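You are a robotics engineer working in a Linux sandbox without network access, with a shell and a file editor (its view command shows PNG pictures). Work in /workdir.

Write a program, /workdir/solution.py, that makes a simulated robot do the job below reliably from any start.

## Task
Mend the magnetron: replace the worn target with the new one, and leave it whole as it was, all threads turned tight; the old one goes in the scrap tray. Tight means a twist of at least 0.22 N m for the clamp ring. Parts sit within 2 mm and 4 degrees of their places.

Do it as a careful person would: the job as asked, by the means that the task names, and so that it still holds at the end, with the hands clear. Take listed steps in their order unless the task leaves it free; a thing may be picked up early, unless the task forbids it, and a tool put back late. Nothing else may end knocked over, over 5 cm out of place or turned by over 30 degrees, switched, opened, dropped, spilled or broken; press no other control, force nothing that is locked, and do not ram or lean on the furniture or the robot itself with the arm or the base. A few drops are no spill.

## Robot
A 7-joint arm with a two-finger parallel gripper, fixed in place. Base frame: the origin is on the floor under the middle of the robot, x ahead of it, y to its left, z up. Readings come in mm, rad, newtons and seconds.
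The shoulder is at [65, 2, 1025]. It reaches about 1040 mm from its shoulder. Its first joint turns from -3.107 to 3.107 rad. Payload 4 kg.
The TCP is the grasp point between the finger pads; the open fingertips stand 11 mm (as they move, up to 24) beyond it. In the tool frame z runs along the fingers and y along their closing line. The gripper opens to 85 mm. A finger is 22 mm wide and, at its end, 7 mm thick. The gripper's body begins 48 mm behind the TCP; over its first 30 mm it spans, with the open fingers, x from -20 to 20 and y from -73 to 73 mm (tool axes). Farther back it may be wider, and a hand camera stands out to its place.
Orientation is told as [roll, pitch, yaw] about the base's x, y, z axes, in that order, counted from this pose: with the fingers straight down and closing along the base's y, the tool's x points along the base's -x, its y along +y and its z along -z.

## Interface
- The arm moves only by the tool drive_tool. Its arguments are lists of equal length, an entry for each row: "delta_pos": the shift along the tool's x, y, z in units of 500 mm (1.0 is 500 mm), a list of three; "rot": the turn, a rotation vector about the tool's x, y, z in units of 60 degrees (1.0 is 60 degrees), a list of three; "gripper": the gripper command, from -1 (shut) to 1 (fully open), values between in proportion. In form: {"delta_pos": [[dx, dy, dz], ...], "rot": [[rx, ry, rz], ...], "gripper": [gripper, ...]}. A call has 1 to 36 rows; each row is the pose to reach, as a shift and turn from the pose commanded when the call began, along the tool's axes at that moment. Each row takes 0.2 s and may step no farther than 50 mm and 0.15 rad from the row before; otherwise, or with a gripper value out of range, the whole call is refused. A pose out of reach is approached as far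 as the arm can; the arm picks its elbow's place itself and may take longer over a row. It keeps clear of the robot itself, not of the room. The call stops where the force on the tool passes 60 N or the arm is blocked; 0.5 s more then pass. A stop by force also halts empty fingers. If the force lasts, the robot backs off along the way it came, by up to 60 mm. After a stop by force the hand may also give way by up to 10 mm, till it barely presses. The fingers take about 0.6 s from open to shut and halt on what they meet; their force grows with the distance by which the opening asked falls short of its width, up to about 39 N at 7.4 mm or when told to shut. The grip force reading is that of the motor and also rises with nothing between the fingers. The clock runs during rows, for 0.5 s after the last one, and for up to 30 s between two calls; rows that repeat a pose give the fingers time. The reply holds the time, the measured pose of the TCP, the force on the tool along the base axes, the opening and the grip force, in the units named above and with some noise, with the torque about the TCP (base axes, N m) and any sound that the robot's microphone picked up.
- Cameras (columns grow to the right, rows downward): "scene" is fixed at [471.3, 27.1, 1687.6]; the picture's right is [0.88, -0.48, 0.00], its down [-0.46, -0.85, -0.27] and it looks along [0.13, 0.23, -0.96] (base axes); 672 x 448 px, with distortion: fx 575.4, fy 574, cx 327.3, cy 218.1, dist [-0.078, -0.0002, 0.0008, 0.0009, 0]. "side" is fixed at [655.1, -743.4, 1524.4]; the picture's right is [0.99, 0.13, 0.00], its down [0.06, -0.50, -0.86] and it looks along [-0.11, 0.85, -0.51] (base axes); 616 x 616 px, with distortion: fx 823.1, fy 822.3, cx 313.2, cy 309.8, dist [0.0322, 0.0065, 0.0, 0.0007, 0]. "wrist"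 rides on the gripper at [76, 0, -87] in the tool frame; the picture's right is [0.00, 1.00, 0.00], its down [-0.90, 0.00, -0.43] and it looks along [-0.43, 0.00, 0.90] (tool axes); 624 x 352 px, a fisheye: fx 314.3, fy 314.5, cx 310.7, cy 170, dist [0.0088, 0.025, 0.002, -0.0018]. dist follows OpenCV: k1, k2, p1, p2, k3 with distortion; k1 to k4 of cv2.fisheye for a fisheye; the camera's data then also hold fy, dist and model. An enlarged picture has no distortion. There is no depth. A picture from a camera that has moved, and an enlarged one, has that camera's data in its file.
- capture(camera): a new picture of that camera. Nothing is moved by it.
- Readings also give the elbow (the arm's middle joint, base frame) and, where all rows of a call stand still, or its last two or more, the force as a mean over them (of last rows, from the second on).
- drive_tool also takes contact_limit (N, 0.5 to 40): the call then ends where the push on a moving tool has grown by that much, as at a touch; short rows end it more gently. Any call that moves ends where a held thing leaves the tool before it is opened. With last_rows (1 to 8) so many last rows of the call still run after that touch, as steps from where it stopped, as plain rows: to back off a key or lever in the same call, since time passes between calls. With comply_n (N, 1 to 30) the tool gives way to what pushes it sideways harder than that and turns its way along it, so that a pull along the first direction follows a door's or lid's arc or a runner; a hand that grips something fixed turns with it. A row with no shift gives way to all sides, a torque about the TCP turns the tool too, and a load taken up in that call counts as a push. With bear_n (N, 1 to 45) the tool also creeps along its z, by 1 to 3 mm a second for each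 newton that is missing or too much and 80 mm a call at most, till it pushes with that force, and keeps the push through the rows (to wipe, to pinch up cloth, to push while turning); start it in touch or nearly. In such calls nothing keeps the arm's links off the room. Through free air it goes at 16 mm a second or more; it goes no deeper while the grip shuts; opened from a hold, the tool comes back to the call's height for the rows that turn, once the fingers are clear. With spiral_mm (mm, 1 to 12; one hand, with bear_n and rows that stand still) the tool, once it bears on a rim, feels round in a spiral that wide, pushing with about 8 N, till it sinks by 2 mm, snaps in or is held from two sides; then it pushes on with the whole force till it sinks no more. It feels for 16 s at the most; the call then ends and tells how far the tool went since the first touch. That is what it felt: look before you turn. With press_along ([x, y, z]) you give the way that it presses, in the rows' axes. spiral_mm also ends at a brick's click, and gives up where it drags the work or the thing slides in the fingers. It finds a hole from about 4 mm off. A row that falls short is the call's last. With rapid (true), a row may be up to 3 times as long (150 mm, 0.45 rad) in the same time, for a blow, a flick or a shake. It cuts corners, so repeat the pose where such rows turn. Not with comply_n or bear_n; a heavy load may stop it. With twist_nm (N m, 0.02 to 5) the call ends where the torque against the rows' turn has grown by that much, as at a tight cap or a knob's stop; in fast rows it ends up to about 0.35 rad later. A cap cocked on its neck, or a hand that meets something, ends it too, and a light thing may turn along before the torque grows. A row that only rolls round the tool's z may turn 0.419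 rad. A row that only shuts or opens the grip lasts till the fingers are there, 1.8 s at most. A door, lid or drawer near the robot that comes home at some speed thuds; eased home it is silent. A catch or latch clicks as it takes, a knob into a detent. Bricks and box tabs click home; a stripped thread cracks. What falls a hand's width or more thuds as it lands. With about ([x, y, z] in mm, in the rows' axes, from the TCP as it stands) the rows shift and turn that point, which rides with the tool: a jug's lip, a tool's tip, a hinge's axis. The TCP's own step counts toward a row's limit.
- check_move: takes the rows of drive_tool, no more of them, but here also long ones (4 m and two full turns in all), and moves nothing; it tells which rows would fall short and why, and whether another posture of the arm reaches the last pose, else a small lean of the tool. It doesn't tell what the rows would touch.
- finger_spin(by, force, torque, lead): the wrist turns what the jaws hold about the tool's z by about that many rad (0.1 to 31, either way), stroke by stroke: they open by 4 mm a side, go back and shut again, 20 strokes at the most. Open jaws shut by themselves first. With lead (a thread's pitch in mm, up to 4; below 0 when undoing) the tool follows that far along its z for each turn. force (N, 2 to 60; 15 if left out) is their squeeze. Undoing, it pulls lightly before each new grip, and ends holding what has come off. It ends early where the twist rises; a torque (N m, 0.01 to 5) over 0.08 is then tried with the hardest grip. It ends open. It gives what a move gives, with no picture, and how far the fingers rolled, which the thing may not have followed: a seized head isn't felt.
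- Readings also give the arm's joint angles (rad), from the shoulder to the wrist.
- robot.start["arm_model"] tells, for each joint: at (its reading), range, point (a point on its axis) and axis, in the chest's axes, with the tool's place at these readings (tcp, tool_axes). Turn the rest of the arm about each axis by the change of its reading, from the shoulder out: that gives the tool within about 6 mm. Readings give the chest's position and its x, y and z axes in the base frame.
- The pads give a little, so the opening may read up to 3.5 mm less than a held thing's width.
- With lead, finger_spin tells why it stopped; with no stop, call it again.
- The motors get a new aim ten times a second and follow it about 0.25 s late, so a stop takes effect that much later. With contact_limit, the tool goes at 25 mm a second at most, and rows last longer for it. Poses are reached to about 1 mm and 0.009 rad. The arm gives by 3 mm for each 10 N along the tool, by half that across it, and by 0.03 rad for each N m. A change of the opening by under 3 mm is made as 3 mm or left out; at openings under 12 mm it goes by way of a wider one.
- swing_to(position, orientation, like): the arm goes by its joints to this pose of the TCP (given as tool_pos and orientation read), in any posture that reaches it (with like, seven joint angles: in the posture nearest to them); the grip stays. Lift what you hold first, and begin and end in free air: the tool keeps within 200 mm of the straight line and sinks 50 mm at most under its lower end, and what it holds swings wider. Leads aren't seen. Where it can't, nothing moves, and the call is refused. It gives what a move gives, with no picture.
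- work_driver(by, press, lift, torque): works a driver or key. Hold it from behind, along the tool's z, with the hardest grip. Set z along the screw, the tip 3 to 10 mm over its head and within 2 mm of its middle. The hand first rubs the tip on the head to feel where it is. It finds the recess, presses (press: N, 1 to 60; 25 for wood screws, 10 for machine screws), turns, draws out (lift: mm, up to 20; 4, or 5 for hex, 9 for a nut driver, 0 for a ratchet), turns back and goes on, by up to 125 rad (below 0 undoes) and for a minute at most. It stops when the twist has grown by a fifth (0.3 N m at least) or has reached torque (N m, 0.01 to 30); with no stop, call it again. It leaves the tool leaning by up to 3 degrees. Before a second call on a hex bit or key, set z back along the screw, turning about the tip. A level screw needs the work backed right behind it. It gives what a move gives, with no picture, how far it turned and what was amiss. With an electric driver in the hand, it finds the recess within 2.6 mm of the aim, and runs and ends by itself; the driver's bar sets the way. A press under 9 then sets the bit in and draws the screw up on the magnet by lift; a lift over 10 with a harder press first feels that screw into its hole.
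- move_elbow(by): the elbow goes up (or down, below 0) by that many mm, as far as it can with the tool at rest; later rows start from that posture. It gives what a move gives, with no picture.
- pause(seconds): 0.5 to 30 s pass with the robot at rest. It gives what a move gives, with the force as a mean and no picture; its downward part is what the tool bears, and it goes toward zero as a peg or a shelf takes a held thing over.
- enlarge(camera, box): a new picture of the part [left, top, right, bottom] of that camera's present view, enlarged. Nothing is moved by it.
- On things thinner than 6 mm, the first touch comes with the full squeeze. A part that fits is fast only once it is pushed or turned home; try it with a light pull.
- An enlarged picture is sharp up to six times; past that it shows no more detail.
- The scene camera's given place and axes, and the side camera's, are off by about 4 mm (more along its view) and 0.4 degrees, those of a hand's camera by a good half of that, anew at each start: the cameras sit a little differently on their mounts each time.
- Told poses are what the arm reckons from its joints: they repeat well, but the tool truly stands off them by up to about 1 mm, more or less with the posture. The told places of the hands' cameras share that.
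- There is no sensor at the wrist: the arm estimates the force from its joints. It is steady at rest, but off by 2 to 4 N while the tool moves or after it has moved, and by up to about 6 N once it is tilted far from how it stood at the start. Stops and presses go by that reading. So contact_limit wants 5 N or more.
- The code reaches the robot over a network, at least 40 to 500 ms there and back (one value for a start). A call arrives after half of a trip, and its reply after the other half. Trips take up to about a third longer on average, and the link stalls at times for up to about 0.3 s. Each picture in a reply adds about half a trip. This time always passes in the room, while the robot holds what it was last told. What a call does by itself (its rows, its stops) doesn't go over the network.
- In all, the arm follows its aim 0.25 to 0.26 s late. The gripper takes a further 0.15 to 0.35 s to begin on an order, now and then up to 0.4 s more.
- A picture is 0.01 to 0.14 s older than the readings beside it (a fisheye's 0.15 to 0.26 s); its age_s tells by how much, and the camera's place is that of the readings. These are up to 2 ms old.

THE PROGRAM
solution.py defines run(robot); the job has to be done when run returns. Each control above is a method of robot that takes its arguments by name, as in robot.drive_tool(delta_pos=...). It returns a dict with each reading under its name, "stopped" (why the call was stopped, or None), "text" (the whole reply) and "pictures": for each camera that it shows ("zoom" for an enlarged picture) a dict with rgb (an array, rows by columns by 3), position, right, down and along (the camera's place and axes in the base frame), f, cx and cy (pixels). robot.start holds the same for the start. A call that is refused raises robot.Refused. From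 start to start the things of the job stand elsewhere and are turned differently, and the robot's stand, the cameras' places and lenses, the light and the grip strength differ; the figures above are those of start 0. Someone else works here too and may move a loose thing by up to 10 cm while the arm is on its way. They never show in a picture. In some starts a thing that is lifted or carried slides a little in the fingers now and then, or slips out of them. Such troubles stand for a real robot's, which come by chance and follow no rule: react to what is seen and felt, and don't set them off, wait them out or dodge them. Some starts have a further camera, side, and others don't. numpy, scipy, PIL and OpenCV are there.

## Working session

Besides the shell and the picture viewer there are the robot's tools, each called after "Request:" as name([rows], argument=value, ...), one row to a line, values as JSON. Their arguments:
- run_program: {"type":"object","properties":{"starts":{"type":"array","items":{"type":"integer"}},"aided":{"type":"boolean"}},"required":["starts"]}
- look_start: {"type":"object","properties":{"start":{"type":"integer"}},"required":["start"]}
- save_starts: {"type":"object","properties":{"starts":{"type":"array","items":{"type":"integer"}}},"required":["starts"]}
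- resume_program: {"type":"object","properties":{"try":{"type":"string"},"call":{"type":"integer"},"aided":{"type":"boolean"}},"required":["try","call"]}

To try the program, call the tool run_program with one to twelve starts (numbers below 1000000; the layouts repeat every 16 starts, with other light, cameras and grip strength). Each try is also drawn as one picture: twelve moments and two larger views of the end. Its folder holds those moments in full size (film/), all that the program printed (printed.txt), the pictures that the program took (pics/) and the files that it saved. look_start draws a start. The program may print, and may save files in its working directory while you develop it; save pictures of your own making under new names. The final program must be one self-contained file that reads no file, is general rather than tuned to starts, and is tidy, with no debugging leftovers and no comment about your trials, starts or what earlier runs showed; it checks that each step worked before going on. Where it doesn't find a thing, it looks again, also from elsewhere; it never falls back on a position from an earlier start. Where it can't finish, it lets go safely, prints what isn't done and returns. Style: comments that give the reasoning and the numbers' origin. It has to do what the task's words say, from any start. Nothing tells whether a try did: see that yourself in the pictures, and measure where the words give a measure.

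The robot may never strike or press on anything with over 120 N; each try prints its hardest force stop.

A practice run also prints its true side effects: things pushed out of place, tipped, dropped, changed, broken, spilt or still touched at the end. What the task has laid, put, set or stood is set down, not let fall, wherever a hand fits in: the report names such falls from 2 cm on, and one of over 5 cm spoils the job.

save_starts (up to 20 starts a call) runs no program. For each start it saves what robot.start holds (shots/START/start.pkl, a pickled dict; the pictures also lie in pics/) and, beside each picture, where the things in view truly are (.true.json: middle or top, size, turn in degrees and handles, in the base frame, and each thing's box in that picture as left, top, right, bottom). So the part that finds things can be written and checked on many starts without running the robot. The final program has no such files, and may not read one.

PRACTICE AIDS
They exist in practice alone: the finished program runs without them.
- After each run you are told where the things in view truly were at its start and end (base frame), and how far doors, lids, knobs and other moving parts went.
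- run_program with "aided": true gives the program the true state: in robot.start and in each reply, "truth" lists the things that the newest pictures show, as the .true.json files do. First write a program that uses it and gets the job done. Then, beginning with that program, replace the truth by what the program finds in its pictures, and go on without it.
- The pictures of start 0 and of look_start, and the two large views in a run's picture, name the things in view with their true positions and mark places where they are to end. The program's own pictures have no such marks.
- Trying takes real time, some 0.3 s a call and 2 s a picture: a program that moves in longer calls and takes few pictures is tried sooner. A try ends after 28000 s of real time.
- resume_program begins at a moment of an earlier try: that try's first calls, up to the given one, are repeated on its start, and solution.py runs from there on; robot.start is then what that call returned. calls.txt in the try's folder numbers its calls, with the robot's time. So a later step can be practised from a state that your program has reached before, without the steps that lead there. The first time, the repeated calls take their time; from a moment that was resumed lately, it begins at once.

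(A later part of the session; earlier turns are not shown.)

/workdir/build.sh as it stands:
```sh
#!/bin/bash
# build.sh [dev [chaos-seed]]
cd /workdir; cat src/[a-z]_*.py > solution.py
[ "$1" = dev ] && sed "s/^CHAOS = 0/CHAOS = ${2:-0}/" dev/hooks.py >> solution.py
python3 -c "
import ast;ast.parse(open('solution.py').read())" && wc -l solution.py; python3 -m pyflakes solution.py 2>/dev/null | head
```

```bash
cd /workdir && ./build.sh && awk 'length>120' solution.py; cp solution.py tmp/final_v2.py; grep -n "open(\|pickle\|CHAOS\|truth" solution.py
```

```text
1688 solution.py
```

Request:
run_program(starts=[2005,3000,3001,3002,3003,3004,3005,3006,3007,3008,3009,3010])

```text
start 2005: the program ran to its end; ended at 798 s after 510 calls; force stops 0; side effects: none; picture: runs/031_start2005/film.png
truly, at the start (base frame, mm): new target middle [559.0, 415.0, 748.0], turned -131.0 degrees; shield middle [523.0, 481.0, 808.0], turned -45.0 degrees; dust cover middle [523.0, 481.0, 842.0], turned -45.0 degrees; scrap tray top [693.0, 410.0, 744.0], turned -45.0 degrees; white specimen carton left front ear middle [112.0, 665.0, 741.0], turned to -0.0 degrees (shut 90.0, open 0.0); white specimen carton inner wall middle [224.0, 702.0, 741.0], turned to 0.0 degrees (shut 90.0, open 0.0); white specimen carton wall top middle [205.0, 721.0, 741.0], turned to 0.0 degrees (shut 90.0, open 0.0); white specimen carton front wall middle [185.0, 741.0, 741.0], turned to -0.0 degrees (shut 90.0, open 0.0)
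truly, at the end (base frame, mm): new target middle [523.0, 481.0, 817.0], turned -117.0 degrees; shield middle [523.0, 481.0, 808.0], turned -41.0 degrees; dust cover middle [523.0, 481.0, 842.0], turned -27.0 degrees; worn target middle [692.0, 413.0, 751.0], turned -105.0 degrees; scrap tray top [694.0, 411.0, 744.0], turned -45.0 degrees
truly, parts that move: white specimen carton left front ear turns from 90 (shut) to 0 (open) degrees: -0 at the start, -0 to -0 on the way, -0 at the end; white specimen carton inner wall turns from 90 (shut) to 0 (open) degrees: 0 at the start, 0 to 0 on the way, 0 at the end; white specimen carton wall top turns from 90 (shut) to 0 (open) degrees: 0 at the start, 0 to 0 on the way, 0 at the end; white specimen carton front wall turns from 90 (shut) to 0 (open) degrees: -0 at the start, -0 to -0 on the way, -0 at the end; white specimen carton right front ear turns from 90 (shut) to 0 (open) degrees: -0 at the start, -0 to -0 on the way, -0 at the end; white specimen carton left side turns from 90 (shut) to 0 (open) degrees: -0 at the start, -0 to -0 on the way, -0 at the end; white specimen carton right side turns from 90 (shut) to 0 (open) degrees: -0 at the start, -0 to -0 on the way, -0 at the end
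done: find the magnetron
done: find the new target
done: take the dust cover off
done: take the shield off
done: unscrew the clamp ring
done: put the worn target in the scrap tray
done: fit the new target
the ring holds 0.54 N m after 3.0 turns
done: screw the clamp ring tight
done: press the shield on
done: press the dust cover on
done: see that the worn target is still in the tray

start 3000: the program ran to its end; ended at 966 s after 550 calls; force stops 0; side effects: none; picture: runs/031_start3000/film.png
truly, at the start (base frame, mm): new target middle [516.0, 490.0, 747.0], turned 167.0 degrees; shield middle [558.0, 375.0, 808.0], turned -45.0 degrees; dust cover middle [558.0, 375.0, 842.0], turned -45.0 degrees; scrap tray top [728.0, 304.0, 744.0], turned -45.0 degrees; white specimen carton inner wall middle [259.0, 596.0, 741.0], turned to 0.0 degrees (shut 90.0, open 0.0); white specimen carton left front ear middle [147.0, 559.0, 741.0], turned to -0.0 degrees (shut 90.0, open 0.0); white specimen carton wall top middle [240.0, 615.0, 741.0], turned to 0.0 degrees (shut 90.0, open 0.0)
truly, at the end (base frame, mm): new target middle [558.0, 375.0, 817.0], turned 147.0 degrees; shield middle [558.0, 375.0, 808.0], turned -43.0 degrees; dust cover middle [558.0, 375.0, 842.0], turned -14.0 degrees; worn target middle [727.0, 303.0, 751.0], turned -91.0 degrees; scrap tray top [728.0, 304.0, 744.0], turned -45.0 degrees; white specimen carton left front ear middle [147.0, 559.0, 741.0], turned to -0.0 degrees (shut 90.0, open 0.0)
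truly, parts that move: white specimen carton inner wall turns from 90 (shut) to 0 (open) degrees: 0 at the start, 0 to 0 on the way, 0 at the end; white specimen carton left front ear turns from 90 (shut) to 0 (open) degrees: -0 at the start, -0 to -0 on the way, -0 at the end; white specimen carton wall top turns from 90 (shut) to 0 (open) degrees: 0 at the start, 0 to 0 on the way, 0 at the end; white specimen carton right front ear turns from 90 (shut) to 0 (open) degrees: -0 at the start, -0 to -0 on the way, -0 at the end; white specimen carton front wall turns from 90 (shut) to 0 (open) degrees: -0 at the start, -0 to -0 on the way, -0 at the end; white specimen carton right side turns from 90 (shut) to 0 (open) degrees: -0 at the start, -0 to -0 on the way, -0 at the end; white specimen carton left side turns from 90 (shut) to 0 (open) degrees: -0 at the start, -0 to -0 on the way, -0 at the end
done: find the magnetron
done: find the new target
done: take the dust cover off
done: take the shield off
done: unscrew the clamp ring
done: put the worn target in the scrap tray
done: fit the new target
screw the clamp ring tight: it slipped out of the fingers
the ring holds 0.56 N m after 3.0 turns
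done: screw the clamp ring tight
done: press the shield on
done: press the dust cover on
done: see that the worn target is still in the tray

start 3001: the program ran to its end; ended at 934 s after 509 calls; force stops 0; side effects: none; picture: runs/031_start3001/film.png
truly, at the start (base frame, mm): new target middle [377.0, 562.0, 747.0], turned -87.0 degrees; shield middle [488.0, 375.0, 808.0], turned -45.0 degrees; dust cover middle [488.0, 375.0, 842.0], turned -45.0 degrees; scrap tray top [657.0, 304.0, 744.0], turned -45.0 degrees; scrap tray middle [657.0, 304.0, 750.0], turned -45.0 degrees
truly, at the end (base frame, mm): new target middle [488.0, 375.0, 817.0], turned -117.0 degrees; shield middle [488.0, 375.0, 808.0], turned -44.0 degrees; dust cover middle [488.0, 375.0, 842.0], turned -16.0 degrees; worn target middle [656.0, 305.0, 751.0], turned -90.0 degrees; scrap tray top [658.0, 304.0, 744.0], turned -45.0 degrees
truly, parts that move: white specimen carton inner wall turns from 90 (shut) to 0 (open) degrees: 0 at the start, 0 to 0 on the way, 0 at the end; white specimen carton wall top turns from 90 (shut) to 0 (open) degrees: 0 at the start, 0 to 0 on the way, 0 at the end; white specimen carton right front ear turns from 90 (shut) to 0 (open) degrees: -0 at the start, -0 to -0 on the way, -0 at the end; white specimen carton front wall turns from 90 (shut) to 0 (open) degrees: -0 at the start, -0 to -0 on the way, -0 at the end; white specimen carton left front ear turns from 90 (shut) to 0 (open) degrees: -0 at the start, -0 to -0 on the way, -0 at the end; white specimen carton right side turns from 90 (shut) to 0 (open) degrees: -0 at the start, -0 to -0 on the way, -0 at the end; white specimen carton left side turns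 from 90 (shut) to 0 (open) degrees: -0 at the start, -0 to -0 on the way, -0 at the end
done: find the magnetron
done: find the new target
done: take the dust cover off
done: take the shield off
done: unscrew the clamp ring
done: put the worn target in the scrap tray
done: fit the new target
the ring holds 0.59 N m after 3.0 turns
done: screw the clamp ring tight
done: press the shield on
done: press the dust cover on
done: see that the worn target is still in the tray

start 3002: the program ran to its end; ended at 911 s after 591 calls; force stops 0; side effects: none; picture: runs/031_start3002/film.png
truly, at the start (base frame, mm): new target middle [579.0, -108.0, 748.0], turned 65.0 degrees; shield middle [560.0, -30.0, 808.0], turned -90.0 degrees; dust cover middle [560.0, -30.0, 842.0], turned -90.0 degrees; scrap tray top [630.0, -200.0, 744.0], turned -90.0 degrees; scrap tray middle [630.0, -200.0, 750.0], turned -90.0 degrees
truly, at the end (base frame, mm): new target middle [560.0, -30.0, 817.0], turned 74.0 degrees; shield middle [560.0, -30.0, 808.0], turned -107.0 degrees; dust cover middle [560.0, -30.0, 842.0], turned -92.0 degrees; worn target middle [631.0, -198.0, 751.0], turned -150.0 degrees; scrap tray top [630.0, -200.0, 744.0], turned -90.0 degrees; white specimen carton left front ear middle [400.0, 391.0, 741.0], turned to -0.0 degrees (shut 90.0, open 0.0); white specimen carton inner wall middle [505.0, 338.0, 741.0], turned to 0.0 degrees (shut 90.0, open 0.0); white specimen carton wall top middle [505.0, 365.0, 741.0], turned to 0.0 degrees (shut 90.0, open 0.0)
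truly, parts that move: white specimen carton inner wall turns from 90 (shut) to 0 (open) degrees: 0 at the start, 0 to 0 on the way, 0 at the end; white specimen carton wall top turns from 90 (shut) to 0 (open) degrees: 0 at the start, 0 to 0 on the way, 0 at the end; white specimen carton right front ear turns from 90 (shut) to 0 (open) degrees: -0 at the start, -0 to -0 on the way, -0 at the end; white specimen carton front wall turns from 90 (shut) to 0 (open) degrees: -0 at the start, -0 to -0 on the way, -0 at the end; white specimen carton left front ear turns from 90 (shut) to 0 (open) degrees: -0 at the start, -0 to -0 on the way, -0 at the end; white specimen carton right side turns from 90 (shut) to 0 (open) degrees: -0 at the start, -0 to -0 on the way, -0 at the end
done: find the magnetron
done: find the new target
done: take the dust cover off
take the shield off: it slipped out of the fingers
take the shield off: it slipped out of the fingers
done: take the shield off
done: unscrew the clamp ring
done: put the worn target in the scrap tray
done: fit the new target
the ring holds 0.67 N m after 3.0 turns
done: screw the clamp ring tight
done: press the shield on
done: press the dust cover on
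done: see that the worn target is still in the tray

start 3003: the program ran to its end; ended at 906 s after 518 calls; force stops 0; side effects: none; picture: runs/031_start3003/film.png
truly, at the start (base frame, mm): new target middle [344.0, 492.0, 747.0], turned 0.0 degrees; shield middle [417.0, 375.0, 808.0], turned -45.0 degrees; dust cover middle [417.0, 375.0, 842.0], turned -45.0 degrees; scrap tray top [587.0, 304.0, 744.0], turned -45.0 degrees
truly, at the end (base frame, mm): new target middle [417.0, 375.0, 817.0], turned -14.0 degrees; shield middle [417.0, 375.0, 808.0], turned -21.0 degrees; dust cover middle [417.0, 375.0, 842.0], turned -63.0 degrees; worn target middle [587.0, 306.0, 751.0], turned -111.0 degrees; scrap tray top [588.0, 305.0, 744.0], turned -45.0 degrees; white specimen carton left front ear middle [6.0, 559.0, 741.0], turned to -0.0 degrees (shut 90.0, open 0.0)
truly, parts that move: white specimen carton inner wall turns from 90 (shut) to 0 (open) degrees: 0 at the start, 0 to 0 on the way, 0 at the end; white specimen carton wall top turns from 90 (shut) to 0 (open) degrees: 0 at the start, 0 to 0 on the way, 0 at the end; white specimen carton right front ear turns from 90 (shut) to 0 (open) degrees: -0 at the start, -0 to -0 on the way, -0 at the end; white specimen carton front wall turns from 90 (shut) to 0 (open) degrees: -0 at the start, -0 to -0 on the way, -0 at the end; white specimen carton left front ear turns from 90 (shut) to 0 (open) degrees: -0 at the start, -0 to -0 on the way, -0 at the end; white specimen carton right side turns from 90 (shut) to 0 (open) degrees: -0 at the start, -0 to -0 on the way, -0 at the end; white specimen carton left side turns from 90 (shut) to 0 (open) degrees: -0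 at the start, -0 to -0 on the way, -0 at the end
done: find the magnetron
done: find the new target
done: take the dust cover off
done: take the shield off
done: unscrew the clamp ring
done: put the worn target in the scrap tray
done: fit the new target
the ring holds 0.54 N m after 3.1 turns
done: screw the clamp ring tight
done: press the shield on
done: press the dust cover on
done: see that the worn target is still in the tray

start 3004: the program ran to its end; ended at 840 s after 505 calls; force stops 0; side effects: none; picture: runs/031_start3004/film.png
truly, at the start (base frame, mm): new target middle [469.0, 422.0, 748.0], turned 106.0 degrees; shield middle [452.0, 340.0, 808.0], turned -45.0 degrees; dust cover middle [452.0, 340.0, 842.0], turned -45.0 degrees; scrap tray top [622.0, 269.0, 744.0], turned -45.0 degrees
truly, at the end (base frame, mm): new target middle [452.0, 339.0, 817.0], turned 101.0 degrees; shield middle [452.0, 340.0, 808.0], turned -51.0 degrees; dust cover middle [452.0, 340.0, 842.0], turned -16.0 degrees; worn target middle [621.0, 270.0, 751.0], turned -90.0 degrees; scrap tray top [622.0, 269.0, 744.0], turned -45.0 degrees; white specimen carton left front ear middle [41.0, 524.0, 741.0], turned to -0.0 degrees (shut 90.0, open 0.0); white specimen carton inner wall middle [153.0, 561.0, 741.0], turned to 0.0 degrees (shut 90.0, open 0.0)
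truly, parts that move: white specimen carton inner wall turns from 90 (shut) to 0 (open) degrees: 0 at the start, 0 to 0 on the way, 0 at the end; white specimen carton wall top turns from 90 (shut) to 0 (open) degrees: 0 at the start, 0 to 0 on the way, 0 at the end; white specimen carton right front ear turns from 90 (shut) to 0 (open) degrees: -0 at the start, -0 to -0 on the way, -0 at the end; white specimen carton front wall turns from 90 (shut) to 0 (open) degrees: -0 at the start, -0 to -0 on the way, -0 at the end; white specimen carton left front ear turns from 90 (shut) to 0 (open) degrees: -0 at the start, -0 to -0 on the way, -0 at the end; white specimen carton right side turns from 90 (shut) to 0 (open) degrees: -0 at the start, -0 to -0 on the way, -0 at the end
done: find the magnetron
done: find the new target
done: take the dust cover off
done: take the shield off
done: unscrew the clamp ring
done: put the worn target in the scrap tray
done: fit the new target
the ring holds 0.69 N m after 3.0 turns
done: screw the clamp ring tight
done: press the shield on
done: press the dust cover on
done: see that the worn target is still in the tray

start 3005: the program ran to its end; ended at 1082 s after 616 calls; force stops 0; side effects: none; picture: runs/031_start3005/film.png
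truly, at the start (base frame, mm): new target middle [410.0, 504.0, 747.0], turned 59.0 degrees; shield middle [488.0, 304.0, 808.0], turned -45.0 degrees; dust cover middle [488.0, 304.0, 842.0], turned -45.0 degrees; scrap tray top [658.0, 234.0, 744.0], turned -45.0 degrees; scrap tray middle [658.0, 234.0, 750.0], turned -45.0 degrees
truly, at the end (base frame, mm): new target middle [488.0, 304.0, 817.0], turned 11.0 degrees; shield middle [488.0, 304.0, 808.0], turned -12.0 degrees; dust cover middle [488.0, 304.0, 842.0], turned -55.0 degrees; worn target middle [658.0, 235.0, 751.0], turned -75.0 degrees; scrap tray top [658.0, 234.0, 744.0], turned -45.0 degrees; white specimen carton left front ear middle [77.0, 488.0, 741.0], turned to -0.0 degrees (shut 90.0, open 0.0); white specimen carton inner wall middle [188.0, 526.0, 741.0], turned to 0.0 degrees (shut 90.0, open 0.0); white specimen carton wall top middle [169.0, 545.0, 741.0], turned to 0.0 degrees (shut 90.0, open 0.0); white specimen carton front wall middle [150.0, 564.0, 741.0], turned to -0.0 degrees (shut 90.0, open 0.0); white specimen carton left side middle [1.0, 564.0, 741.0], turned to -0.0 degrees (shut 90.0, open 0.0)
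truly, parts that move: white specimen carton inner wall turns from 90 (shut) to 0 (open) degrees: 0 at the start, 0 to 0 on the way, 0 at the end; white specimen carton wall top turns from 90 (shut) to 0 (open) degrees: 0 at the start, 0 to 0 on the way, 0 at the end; white specimen carton right front ear turns from 90 (shut) to 0 (open) degrees: -0 at the start, -0 to -0 on the way, -0 at the end; white specimen carton front wall turns from 90 (shut) to 0 (open) degrees: -0 at the start, -0 to -0 on the way, -0 at the end; white specimen carton left front ear turns from 90 (shut) to 0 (open) degrees: -0 at the start, -0 to -0 on the way, -0 at the end; white specimen carton left side turns from 90 (shut) to 0 (open) degrees: -0 at the start, -0 to -0 on the way, -0 at the end; white specimen carton right side turns from 90 (shut) to 0 (open) degrees: -0 at the start, -0 to -0 on the way, -0 at the end
done: find the magnetron
done: find the new target
done: take the dust cover off
done: take the shield off
done: unscrew the clamp ring
done: put the worn target in the scrap tray
fit the new target: it slipped out of the fingers
done: fit the new target
the ring holds 0.53 N m after 3.0 turns
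done: screw the clamp ring tight
done: press the shield on
done: press the dust cover on
done: see that the worn target is still in the tray

start 3006: the program ran to its end; ended at 900 s after 510 calls; force stops 0; side effects: none; picture: runs/031_start3006/film.png
truly, at the start (base frame, mm): new target middle [397.0, 400.0, 747.0], turned -172.0 degrees; shield middle [453.0, 339.0, 808.0], turned -45.0 degrees; dust cover middle [453.0, 339.0, 842.0], turned -45.0 degrees; scrap tray top [500.0, 477.0, 744.0], turned 41.0 degrees; white specimen carton inner wall middle [153.0, 561.0, 741.0], turned to 0.0 degrees (shut 90.0, open 0.0); white specimen carton wall top middle [134.0, 580.0, 741.0], turned to 0.0 degrees (shut 90.0, open 0.0); white specimen carton left front ear middle [41.0, 524.0, 741.0], turned to -0.0 degrees (shut 90.0, open 0.0); white specimen carton front wall middle [115.0, 599.0, 741.0], turned to -0.0 degrees (shut 90.0, open 0.0); scrap tray middle [500.0, 477.0, 750.0], turned 41.0 degrees; white specimen carton right front ear middle [191.0, 673.0, 741.0], turned to -0.0 degrees (shut 90.0, open 0.0)
truly, at the end (base frame, mm): new target middle [453.0, 340.0, 817.0], turned 180.0 degrees; shield middle [453.0, 339.0, 808.0], turned -45.0 degrees; dust cover middle [453.0, 339.0, 842.0], turned -20.0 degrees; worn target middle [500.0, 478.0, 751.0], turned -61.0 degrees; scrap tray top [501.0, 478.0, 744.0], turned 41.0 degrees
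truly, parts that move: white specimen carton inner wall turns from 90 (shut) to 0 (open) degrees: 0 at the start, 0 to 0 on the way, 0 at the end; white specimen carton wall top turns from 90 (shut) to 0 (open) degrees: 0 at the start, 0 to 0 on the way, 0 at the end; white specimen carton left front ear turns from 90 (shut) to 0 (open) degrees: -0 at the start, -0 to -0 on the way, -0 at the end; white specimen carton front wall turns from 90 (shut) to 0 (open) degrees: -0 at the start, -0 to -0 on the way, -0 at the end; white specimen carton right front ear turns from 90 (shut) to 0 (open) degrees: -0 at the start, -0 to -0 on the way, -0 at the end; white specimen carton left side turns from 90 (shut) to 0 (open) degrees: -0 at the start, -0 to -0 on the way, -0 at the end; white specimen carton right side turns from 90 (shut) to 0 (open) degrees: -0 at the start, -0 to -0 on the way, -0 at the end
done: find the magnetron
done: find the new target
done: take the dust cover off
done: take the shield off
done: unscrew the clamp ring
done: put the worn target in the scrap tray
done: fit the new target
the ring holds 0.52 N m after 3.0 turns
done: screw the clamp ring tight
done: press the shield on
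done: press the dust cover on
done: see that the worn target is still in the tray

start 3007: the program ran to its end; ended at 892 s after 523 calls; force stops 0; side effects: none; picture: runs/031_start3007/film.png
truly, at the start (base frame, mm): new target middle [455.0, 530.0, 747.0], turned 24.0 degrees; shield middle [559.0, 304.0, 808.0], turned -45.0 degrees; dust cover middle [559.0, 304.0, 842.0], turned -45.0 degrees; scrap tray top [728.0, 233.0, 744.0], turned -45.0 degrees
truly, at the end (base frame, mm): new target middle [559.0, 304.0, 817.0], turned -17.0 degrees; shield middle [559.0, 304.0, 808.0], turned -51.0 degrees; dust cover middle [559.0, 304.0, 842.0], turned -27.0 degrees; worn target middle [729.0, 234.0, 751.0], turned -76.0 degrees; scrap tray top [729.0, 234.0, 744.0], turned -45.0 degrees; white specimen carton left front ear middle [148.0, 488.0, 741.0], turned to -0.0 degrees (shut 90.0, open 0.0); white specimen carton left side middle [71.0, 564.0, 741.0], turned to -0.0 degrees (shut 90.0, open 0.0); white specimen carton inner wall middle [259.0, 525.0, 741.0], turned to 0.0 degrees (shut 90.0, open 0.0)
truly, parts that move: white specimen carton inner wall turns from 90 (shut) to 0 (open) degrees: 0 at the start, 0 to 0 on the way, 0 at the end; white specimen carton wall top turns from 90 (shut) to 0 (open) degrees: 0 at the start, 0 to 0 on the way, 0 at the end; white specimen carton right front ear turns from 90 (shut) to 0 (open) degrees: -0 at the start, -0 to -0 on the way, -0 at the end; white specimen carton front wall turns from 90 (shut) to 0 (open) degrees: -0 at the start, -0 to -0 on the way, -0 at the end; white specimen carton left front ear turns from 90 (shut) to 0 (open) degrees: -0 at the start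, -0 to -0 on the way, -0 at the end; white specimen carton left side turns from 90 (shut) to 0 (open) degrees: -0 at the start, -0 to -0 on the way, -0 at the end; white specimen carton right side turns from 90 (shut) to 0 (open) degrees: -0 at the start, -0 to -0 on the way, -0 at the end; white specimen carton right back ear turns from 90 (shut) to 0 (open) degrees: 0 at the start, 0 to 0 on the way, 0 at the end
done: find the magnetron
done: find the new target
done: take the dust cover off
done: take the shield off
done: unscrew the clamp ring
done: put the worn target in the scrap tray
done: fit the new target
the ring holds 0.61 N m after 3.0 turns
done: screw the clamp ring tight
done: press the shield on
press the dust cover on: the dust cover isn't where it was
done: press the dust cover on
done: see that the worn target is still in the tray

start 3008: the program ran to its end; ended at 1095 s after 706 calls; force stops 0; side effects: none; picture: runs/031_start3008/film.png
truly, at the start (base frame, mm): new target middle [576.0, 332.0, 747.0], turned 24.0 degrees; shield middle [523.0, 269.0, 808.0], turned -45.0 degrees; dust cover middle [523.0, 269.0, 842.0], turned -45.0 degrees; scrap tray top [693.0, 198.0, 744.0], turned -45.0 degrees
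truly, at the end (base frame, mm): new target middle [523.0, 269.0, 817.0], turned 19.0 degrees; shield middle [523.0, 269.0, 808.0], turned -30.0 degrees; dust cover middle [523.0, 269.0, 842.0], turned -86.0 degrees; worn target middle [703.0, 184.0, 751.0], turned 147.0 degrees; scrap tray top [703.0, 186.0, 744.0], turned -37.0 degrees; white specimen carton left front ear middle [112.0, 453.0, 741.0], turned to -0.0 degrees (shut 90.0, open 0.0); white specimen carton inner wall middle [224.0, 490.0, 741.0], turned to 0.0 degrees (shut 90.0, open 0.0); white specimen carton wall top middle [205.0, 509.0, 741.0], turned to 0.0 degrees (shut 90.0, open 0.0); white specimen carton left side middle [36.0, 529.0, 741.0], turned to -0.0 degrees (shut 90.0, open 0.0); white specimen carton front wall middle [186.0, 529.0, 741.0], turned to -0.0 degrees (shut 90.0, open 0.0)
truly, parts that move: white specimen carton inner wall turns from 90 (shut) to 0 (open) degrees: 0 at the start, 0 to 0 on the way, 0 at the end; white specimen carton wall top turns from 90 (shut) to 0 (open) degrees: 0 at the start, 0 to 0 on the way, 0 at the end; white specimen carton right front ear turns from 90 (shut) to 0 (open) degrees: -0 at the start, -0 to -0 on the way, -0 at the end; white specimen carton front wall turns from 90 (shut) to 0 (open) degrees: -0 at the start, -0 to -0 on the way, -0 at the end; white specimen carton left front ear turns from 90 (shut) to 0 (open) degrees: -0 at the start, -0 to -0 on the way, -0 at the end; white specimen carton left side turns from 90 (shut) to 0 (open) degrees: -0 at the start, -0 to -0 on the way, -0 at the end; white specimen carton right side turns from 90 (shut) to 0 (open) degrees: -0 at the start, -0 to -0 on the way, -0 at the end
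done: find the magnetron
done: find the new target
take the dust cover off: it slipped out of the fingers
done: take the dust cover off
take the shield off: it slipped out of the fingers
done: take the shield off
unscrew the clamp ring: it slipped out of the fingers
done: unscrew the clamp ring
put the worn target in the scrap tray: it slipped out of the fingers
done: put the worn target in the scrap tray
done: fit the new target
screw the clamp ring tight: the clamp ring isn't where it was
the ring holds 0.49 N m after 3.0 turns
done: screw the clamp ring tight
done: press the shield on
done: press the dust cover on
done: see that the worn target is still in the tray

start 3009: the program ran to its end; ended at 845 s after 512 calls; force stops 0; side effects: none; picture: runs/031_start3009/film.png
truly, at the start (base frame, mm): new target middle [430.0, 504.0, 747.0], turned -11.0 degrees; shield middle [523.0, 340.0, 808.0], turned -45.0 degrees; dust cover middle [523.0, 340.0, 842.0], turned -45.0 degrees; scrap tray top [693.0, 269.0, 744.0], turned -45.0 degrees
truly, at the end (base frame, mm): new target middle [523.0, 340.0, 817.0], turned -54.0 degrees; shield middle [523.0, 340.0, 808.0], turned -42.0 degrees; dust cover middle [523.0, 340.0, 842.0], turned -37.0 degrees; worn target middle [691.0, 268.0, 751.0], turned -93.0 degrees; scrap tray top [693.0, 269.0, 744.0], turned -45.0 degrees; white specimen carton left front ear middle [112.0, 524.0, 741.0], turned to -0.0 degrees (shut 90.0, open 0.0)
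truly, parts that move: white specimen carton inner wall turns from 90 (shut) to 0 (open) degrees: 0 at the start, 0 to 0 on the way, 0 at the end; white specimen carton wall top turns from 90 (shut) to 0 (open) degrees: 0 at the start, 0 to 0 on the way, 0 at the end; white specimen carton right front ear turns from 90 (shut) to 0 (open) degrees: -0 at the start, -0 to -0 on the way, -0 at the end; white specimen carton front wall turns from 90 (shut) to 0 (open) degrees: -0 at the start, -0 to -0 on the way, -0 at the end; white specimen carton left front ear turns from 90 (shut) to 0 (open) degrees: -0 at the start, -0 to -0 on the way, -0 at the end; white specimen carton right side turns from 90 (shut) to 0 (open) degrees: -0 at the start, -0 to -0 on the way, -0 at the end; white specimen carton left side turns from 90 (shut) to 0 (open) degrees: -0 at the start, -0 to -0 on the way, -0 at the end
done: find the magnetron
done: find the new target
done: take the dust cover off
done: take the shield off
done: unscrew the clamp ring
done: put the worn target in the scrap tray
done: fit the new target
the ring holds 0.53 N m after 3.0 turns
done: screw the clamp ring tight
done: press the shield on
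done: press the dust cover on
done: see that the worn target is still in the tray

start 3010: the program ran to its end; ended at 878 s after 494 calls; force stops 0; side effects: none; picture: runs/031_start3010/film.png
truly, at the start (base frame, mm): new target middle [400.0, 678.0, 747.0], turned 170.0 degrees; shield middle [452.0, 410.0, 808.0], turned -45.0 degrees; dust cover middle [452.0, 410.0, 842.0], turned -45.0 degrees; scrap tray top [622.0, 340.0, 744.0], turned -45.0 degrees
truly, at the end (base frame, mm): new target middle [453.0, 410.0, 817.0], turned 157.0 degrees; shield middle [452.0, 410.0, 808.0], turned -30.0 degrees; dust cover middle [452.0, 410.0, 842.0], turned -33.0 degrees; worn target middle [621.0, 340.0, 751.0], turned -90.0 degrees; scrap tray top [622.0, 340.0, 744.0], turned -45.0 degrees
truly, parts that move: white specimen carton inner wall turns from 90 (shut) to 0 (open) degrees: 0 at the start, 0 to 0 on the way, 0 at the end; white specimen carton wall top turns from 90 (shut) to 0 (open) degrees: 0 at the start, 0 to 0 on the way, 0 at the end; white specimen carton right front ear turns from 90 (shut) to 0 (open) degrees: -0 at the start, -0 to -0 on the way, -0 at the end; white specimen carton front wall turns from 90 (shut) to 0 (open) degrees: -0 at the start, -0 to -0 on the way, -0 at the end; white specimen carton left front ear turns from 90 (shut) to 0 (open) degrees: -0 at the start, -0 to -0 on the way, -0 at the end; white specimen carton right side turns from 90 (shut) to 0 (open) degrees: -0 at the start, -0 to -0 on the way, -0 at the end; white specimen carton left side turns from 90 (shut) to 0 (open) degrees: -0 at the start, -0 to -0 on the way, -0 at the end
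done: find the magnetron
done: find the new target
done: take the dust cover off
done: take the shield off
done: unscrew the clamp ring
done: put the worn target in the scrap tray
done: fit the new target
the ring holds 0.63 N m after 3.0 turns
done: screw the clamp ring tight
done: press the shield on
done: press the dust cover on
done: see that the worn target is still in the tray
```

View /workdir/runs/031_start3008/film.png

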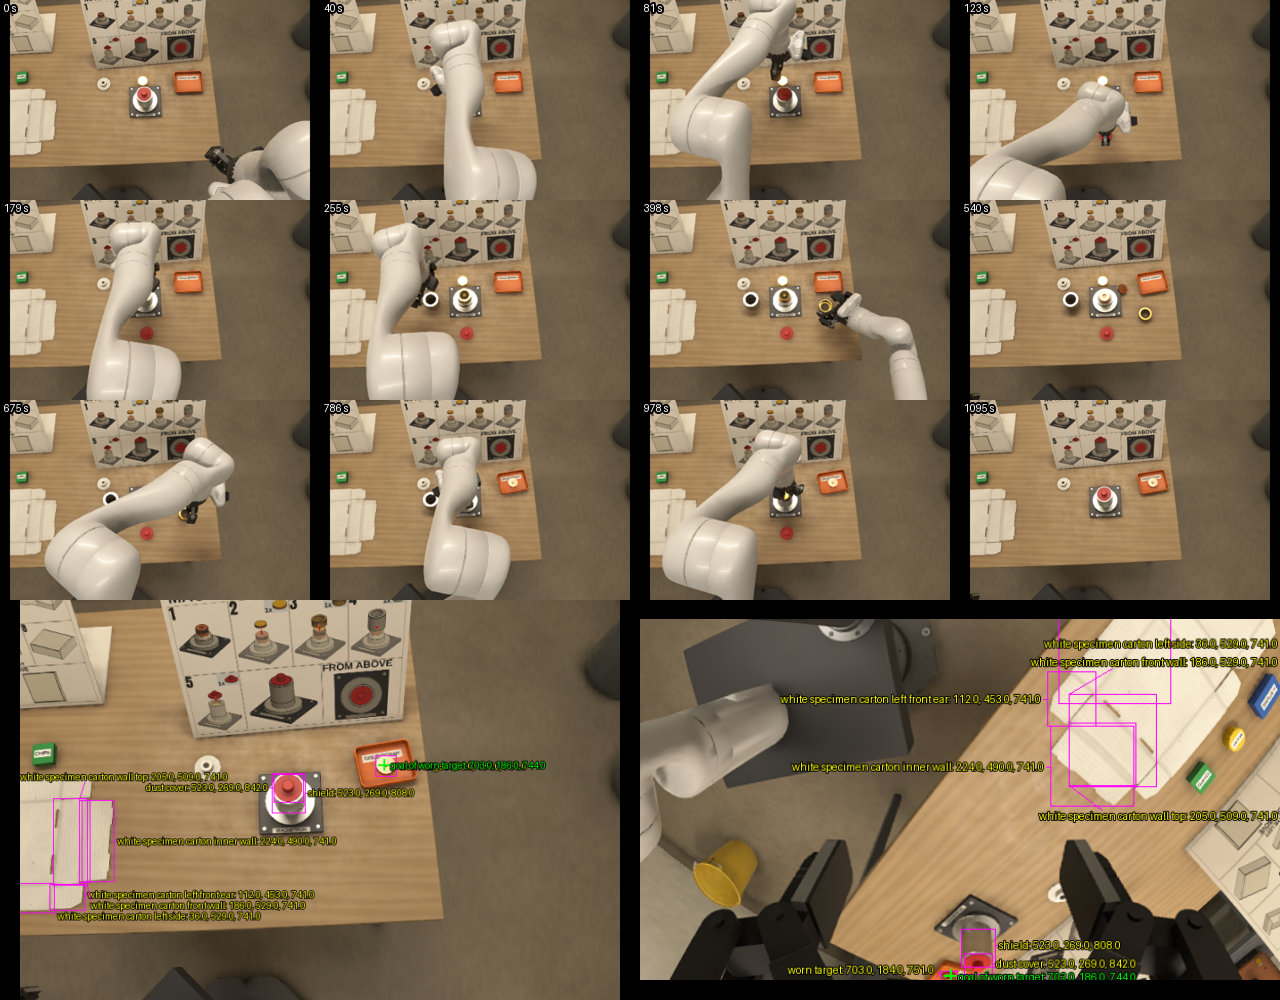

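```bash
cd /workdir; ls runs/031_start3008; cat runs/031_start3008/printed.txt; head -c 1500 runs/031_start3008/calls.txt
```

```text
calls.txt
film
film.png
pics
printed.txt
solution.py
done: find the magnetron
done: find the new target
take the dust cover off: it slipped out of the fingers
done: take the dust cover off
take the shield off: it slipped out of the fingers
done: take the shield off
unscrew the clamp ring: it slipped out of the fingers
done: unscrew the clamp ring
put the worn target in the scrap tray: it slipped out of the fingers
done: put the worn target in the scrap tray
done: fit the new target
screw the clamp ring tight: the clamp ring isn't where it was
the ring holds 0.49 N m after 3.0 turns
done: screw the clamp ring tight
done: press the shield on
done: press the dust cover on
done: see that the worn target is still in the tray
1 0.2 s capture
2 14.3 s swing_to
3 15.0 s drive_tool
4 16.4 s drive_tool
5 17.1 s drive_tool
6 18.1 s drive_tool
7 18.2 s enlarge
8 18.3 s capture
9 21.9 s drive_tool
10 23.0 s drive_tool
11 24.0 s drive_tool
12 24.0 s enlarge
13 24.1 s capture
14 28.0 s drive_tool
15 30.1 s move_elbow
16 30.1 s enlarge
17 30.2 s capture
18 33.5 s drive_tool
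19 33.6 s enlarge
20 33.7 s capture
21 37.0 s drive_tool
22 37.0 s enlarge
23 37.1 s capture
24 40.4 s drive_tool
25 42.0 s move_elbow
26 42.1 s enlarge
27 42.2 s capture
28 49.9 s drive_tool
29 51.5 s drive_tool
30 55.0 s drive_tool
31 56.2 s drive_tool
32 57.6 s drive_tool
33 59.2 s drive_tool
34 61.8 s drive_tool
35 64.5 s swing_to
36 64.5 s capture
37 64.7 s capture
38 65.7 s swing_to
39 65.7 s capture
40 69.2 s drive_tool
41 69.3 s capture
42 74.0 s drive_tool
43 75.3 s drive_tool
44 77.4 s move_elbow
45 77.5 s capture
46 80.6 s drive_tool
47 80.7 s enlarge
48 80.8 s capture
49 85.5 s drive_tool
50 86.8 s drive_tool
51 86.9 s enlarge
52 87.0 s capture
53 90.9 s drive_tool
54 91.0 s enlarge
55 91.1 s capture
56 95.8 s drive_tool
57 97.2 s drive_tool
58 97.2 s enlarge
59 97.3 s capture
60 100.5 s drive_tool
61 101.7 s drive_tool
62 102.7 s drive_tool
63 103.4 s drive_tool
64 104.4 s drive_tool
65 105.3 s drive_tool
66 106.3 s drive_tool
67 107.2 s drive_tool
68 107.3 s enlarge
69 108.9 s drive_tool
70 109.9 s drive_tool
71 111.2 s drive_tool
72 112.8 s drive_tool
73 112.8 s enlarge
74 114.2 s drive_tool
75 116.3 s drive_tool
76 116.4 
```

```bash
cd /workdir && awk '$2>455 && $2<545' runs/031_start3008/calls.txt | tr '\n' ';'; ls runs/031_start3008/pics | grep png | awk -F_ '$1>280 && $1<400' | tr '\n' ' '
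```

```text
306 458.4 s drive_tool;307 458.5 s enlarge;308 458.6 s capture;309 462.0 s drive_tool;310 463.3 s drive_tool;311 464.5 s drive_tool;312 466.3 s drive_tool;313 467.5 s drive_tool;314 469.5 s drive_tool;315 469.5 s enlarge;316 469.6 s capture;317 474.4 s drive_tool;318 475.7 s drive_tool;319 477.7 s move_elbow;320 477.7 s enlarge;321 477.8 s capture;322 482.2 s drive_tool;323 482.3 s enlarge;324 482.4 s capture;325 487.1 s drive_tool;326 488.5 s drive_tool;327 488.5 s enlarge;328 488.6 s capture;329 491.8 s drive_tool;330 493.0 s drive_tool;331 493.9 s drive_tool;332 494.7 s drive_tool;333 495.6 s drive_tool;334 496.6 s drive_tool;335 497.6 s drive_tool;336 498.5 s drive_tool;337 498.6 s enlarge;338 500.0 s drive_tool;339 500.9 s drive_tool;340 502.6 s drive_tool;341 504.2 s drive_tool;342 504.2 s enlarge;343 505.7 s drive_tool;344 507.8 s drive_tool;345 509.1 s drive_tool;346 512.7 s pause;347 514.5 s drive_tool;348 515.7 s drive_tool;349 517.2 s drive_tool;350 517.3 s enlarge;351 517.4 s capture;352 522.1 s drive_tool;353 523.5 s drive_tool;354 523.5 s enlarge;355 523.6 s capture;356 533.2 s drive_tool;357 535.4 s drive_tool;358 536.2 s move_elbow;359 539.6 s swing_to;360 539.6 s capture;361 543.3 s drive_tool;362 543.3 s capture;283_zoom.png 284_wrist.png 287_zoom.png 288_wrist.png 290_zoom.png 291_wrist.png 294_zoom.png 295_wrist.png 305_zoom.png 312_zoom.png 315_zoom.png 316_wrist.png 324_zoom.png 325_wrist.png 328_zoom.png 329_wrist.png 337_zoom.png 342_zoom.png 345_zoom.png 346_wrist.png 354_zoom.png 355_wrist.png 359_zoom.png 360_wrist.png 362_zoom.png 363_wrist.png 366_zoom.png 367_wrist.png 377_zoom.png 382_zoom.png 390_zoom.png 391_wrist.png 395_zoom.png 396_wrist.png 
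```

```bash
cd /workdir && ls runs/031_start3008/pics | grep "wrist.png\|scene.png" | awk -F_ '$1>340 && $1<470' | tr '\n' ' '; python3 - <<'EOF'
import cv2,glob,numpy as np,os
fs=[f for f in sorted(glob.glob('/workdir/runs/031_start3008/pics/*.png')) if 345<=int(os.path.basename(f).split('_')[0])<=440 and ('wrist' in f or 'scene' in f)][:12]
ims=[]
for f in fs:
    im=cv2.resize(cv2.imread(f),(480,280)); cv2.putText(im,os.path.basename(f),(5,20),0,0.7,(0,255,255),2); ims.append(im)
while len(ims)%3: ims.append(ims[0]*0)
cv2.imwrite('/workdir/tmp/v.png',np.vstack([np.hstack(ims[i:i+3]) for i in range(0,len(ims),3)]))
EOF
```

```text
346_wrist.png 355_wrist.png 360_wrist.png 363_wrist.png 367_wrist.png 391_wrist.png 396_wrist.png 401_scene.png 403_wrist.png 407_wrist.png 410_wrist.png 414_wrist.png 430_wrist.png 432_wrist.png 442_wrist.png 446_wrist.png 449_wrist.png 453_wrist.png 
```

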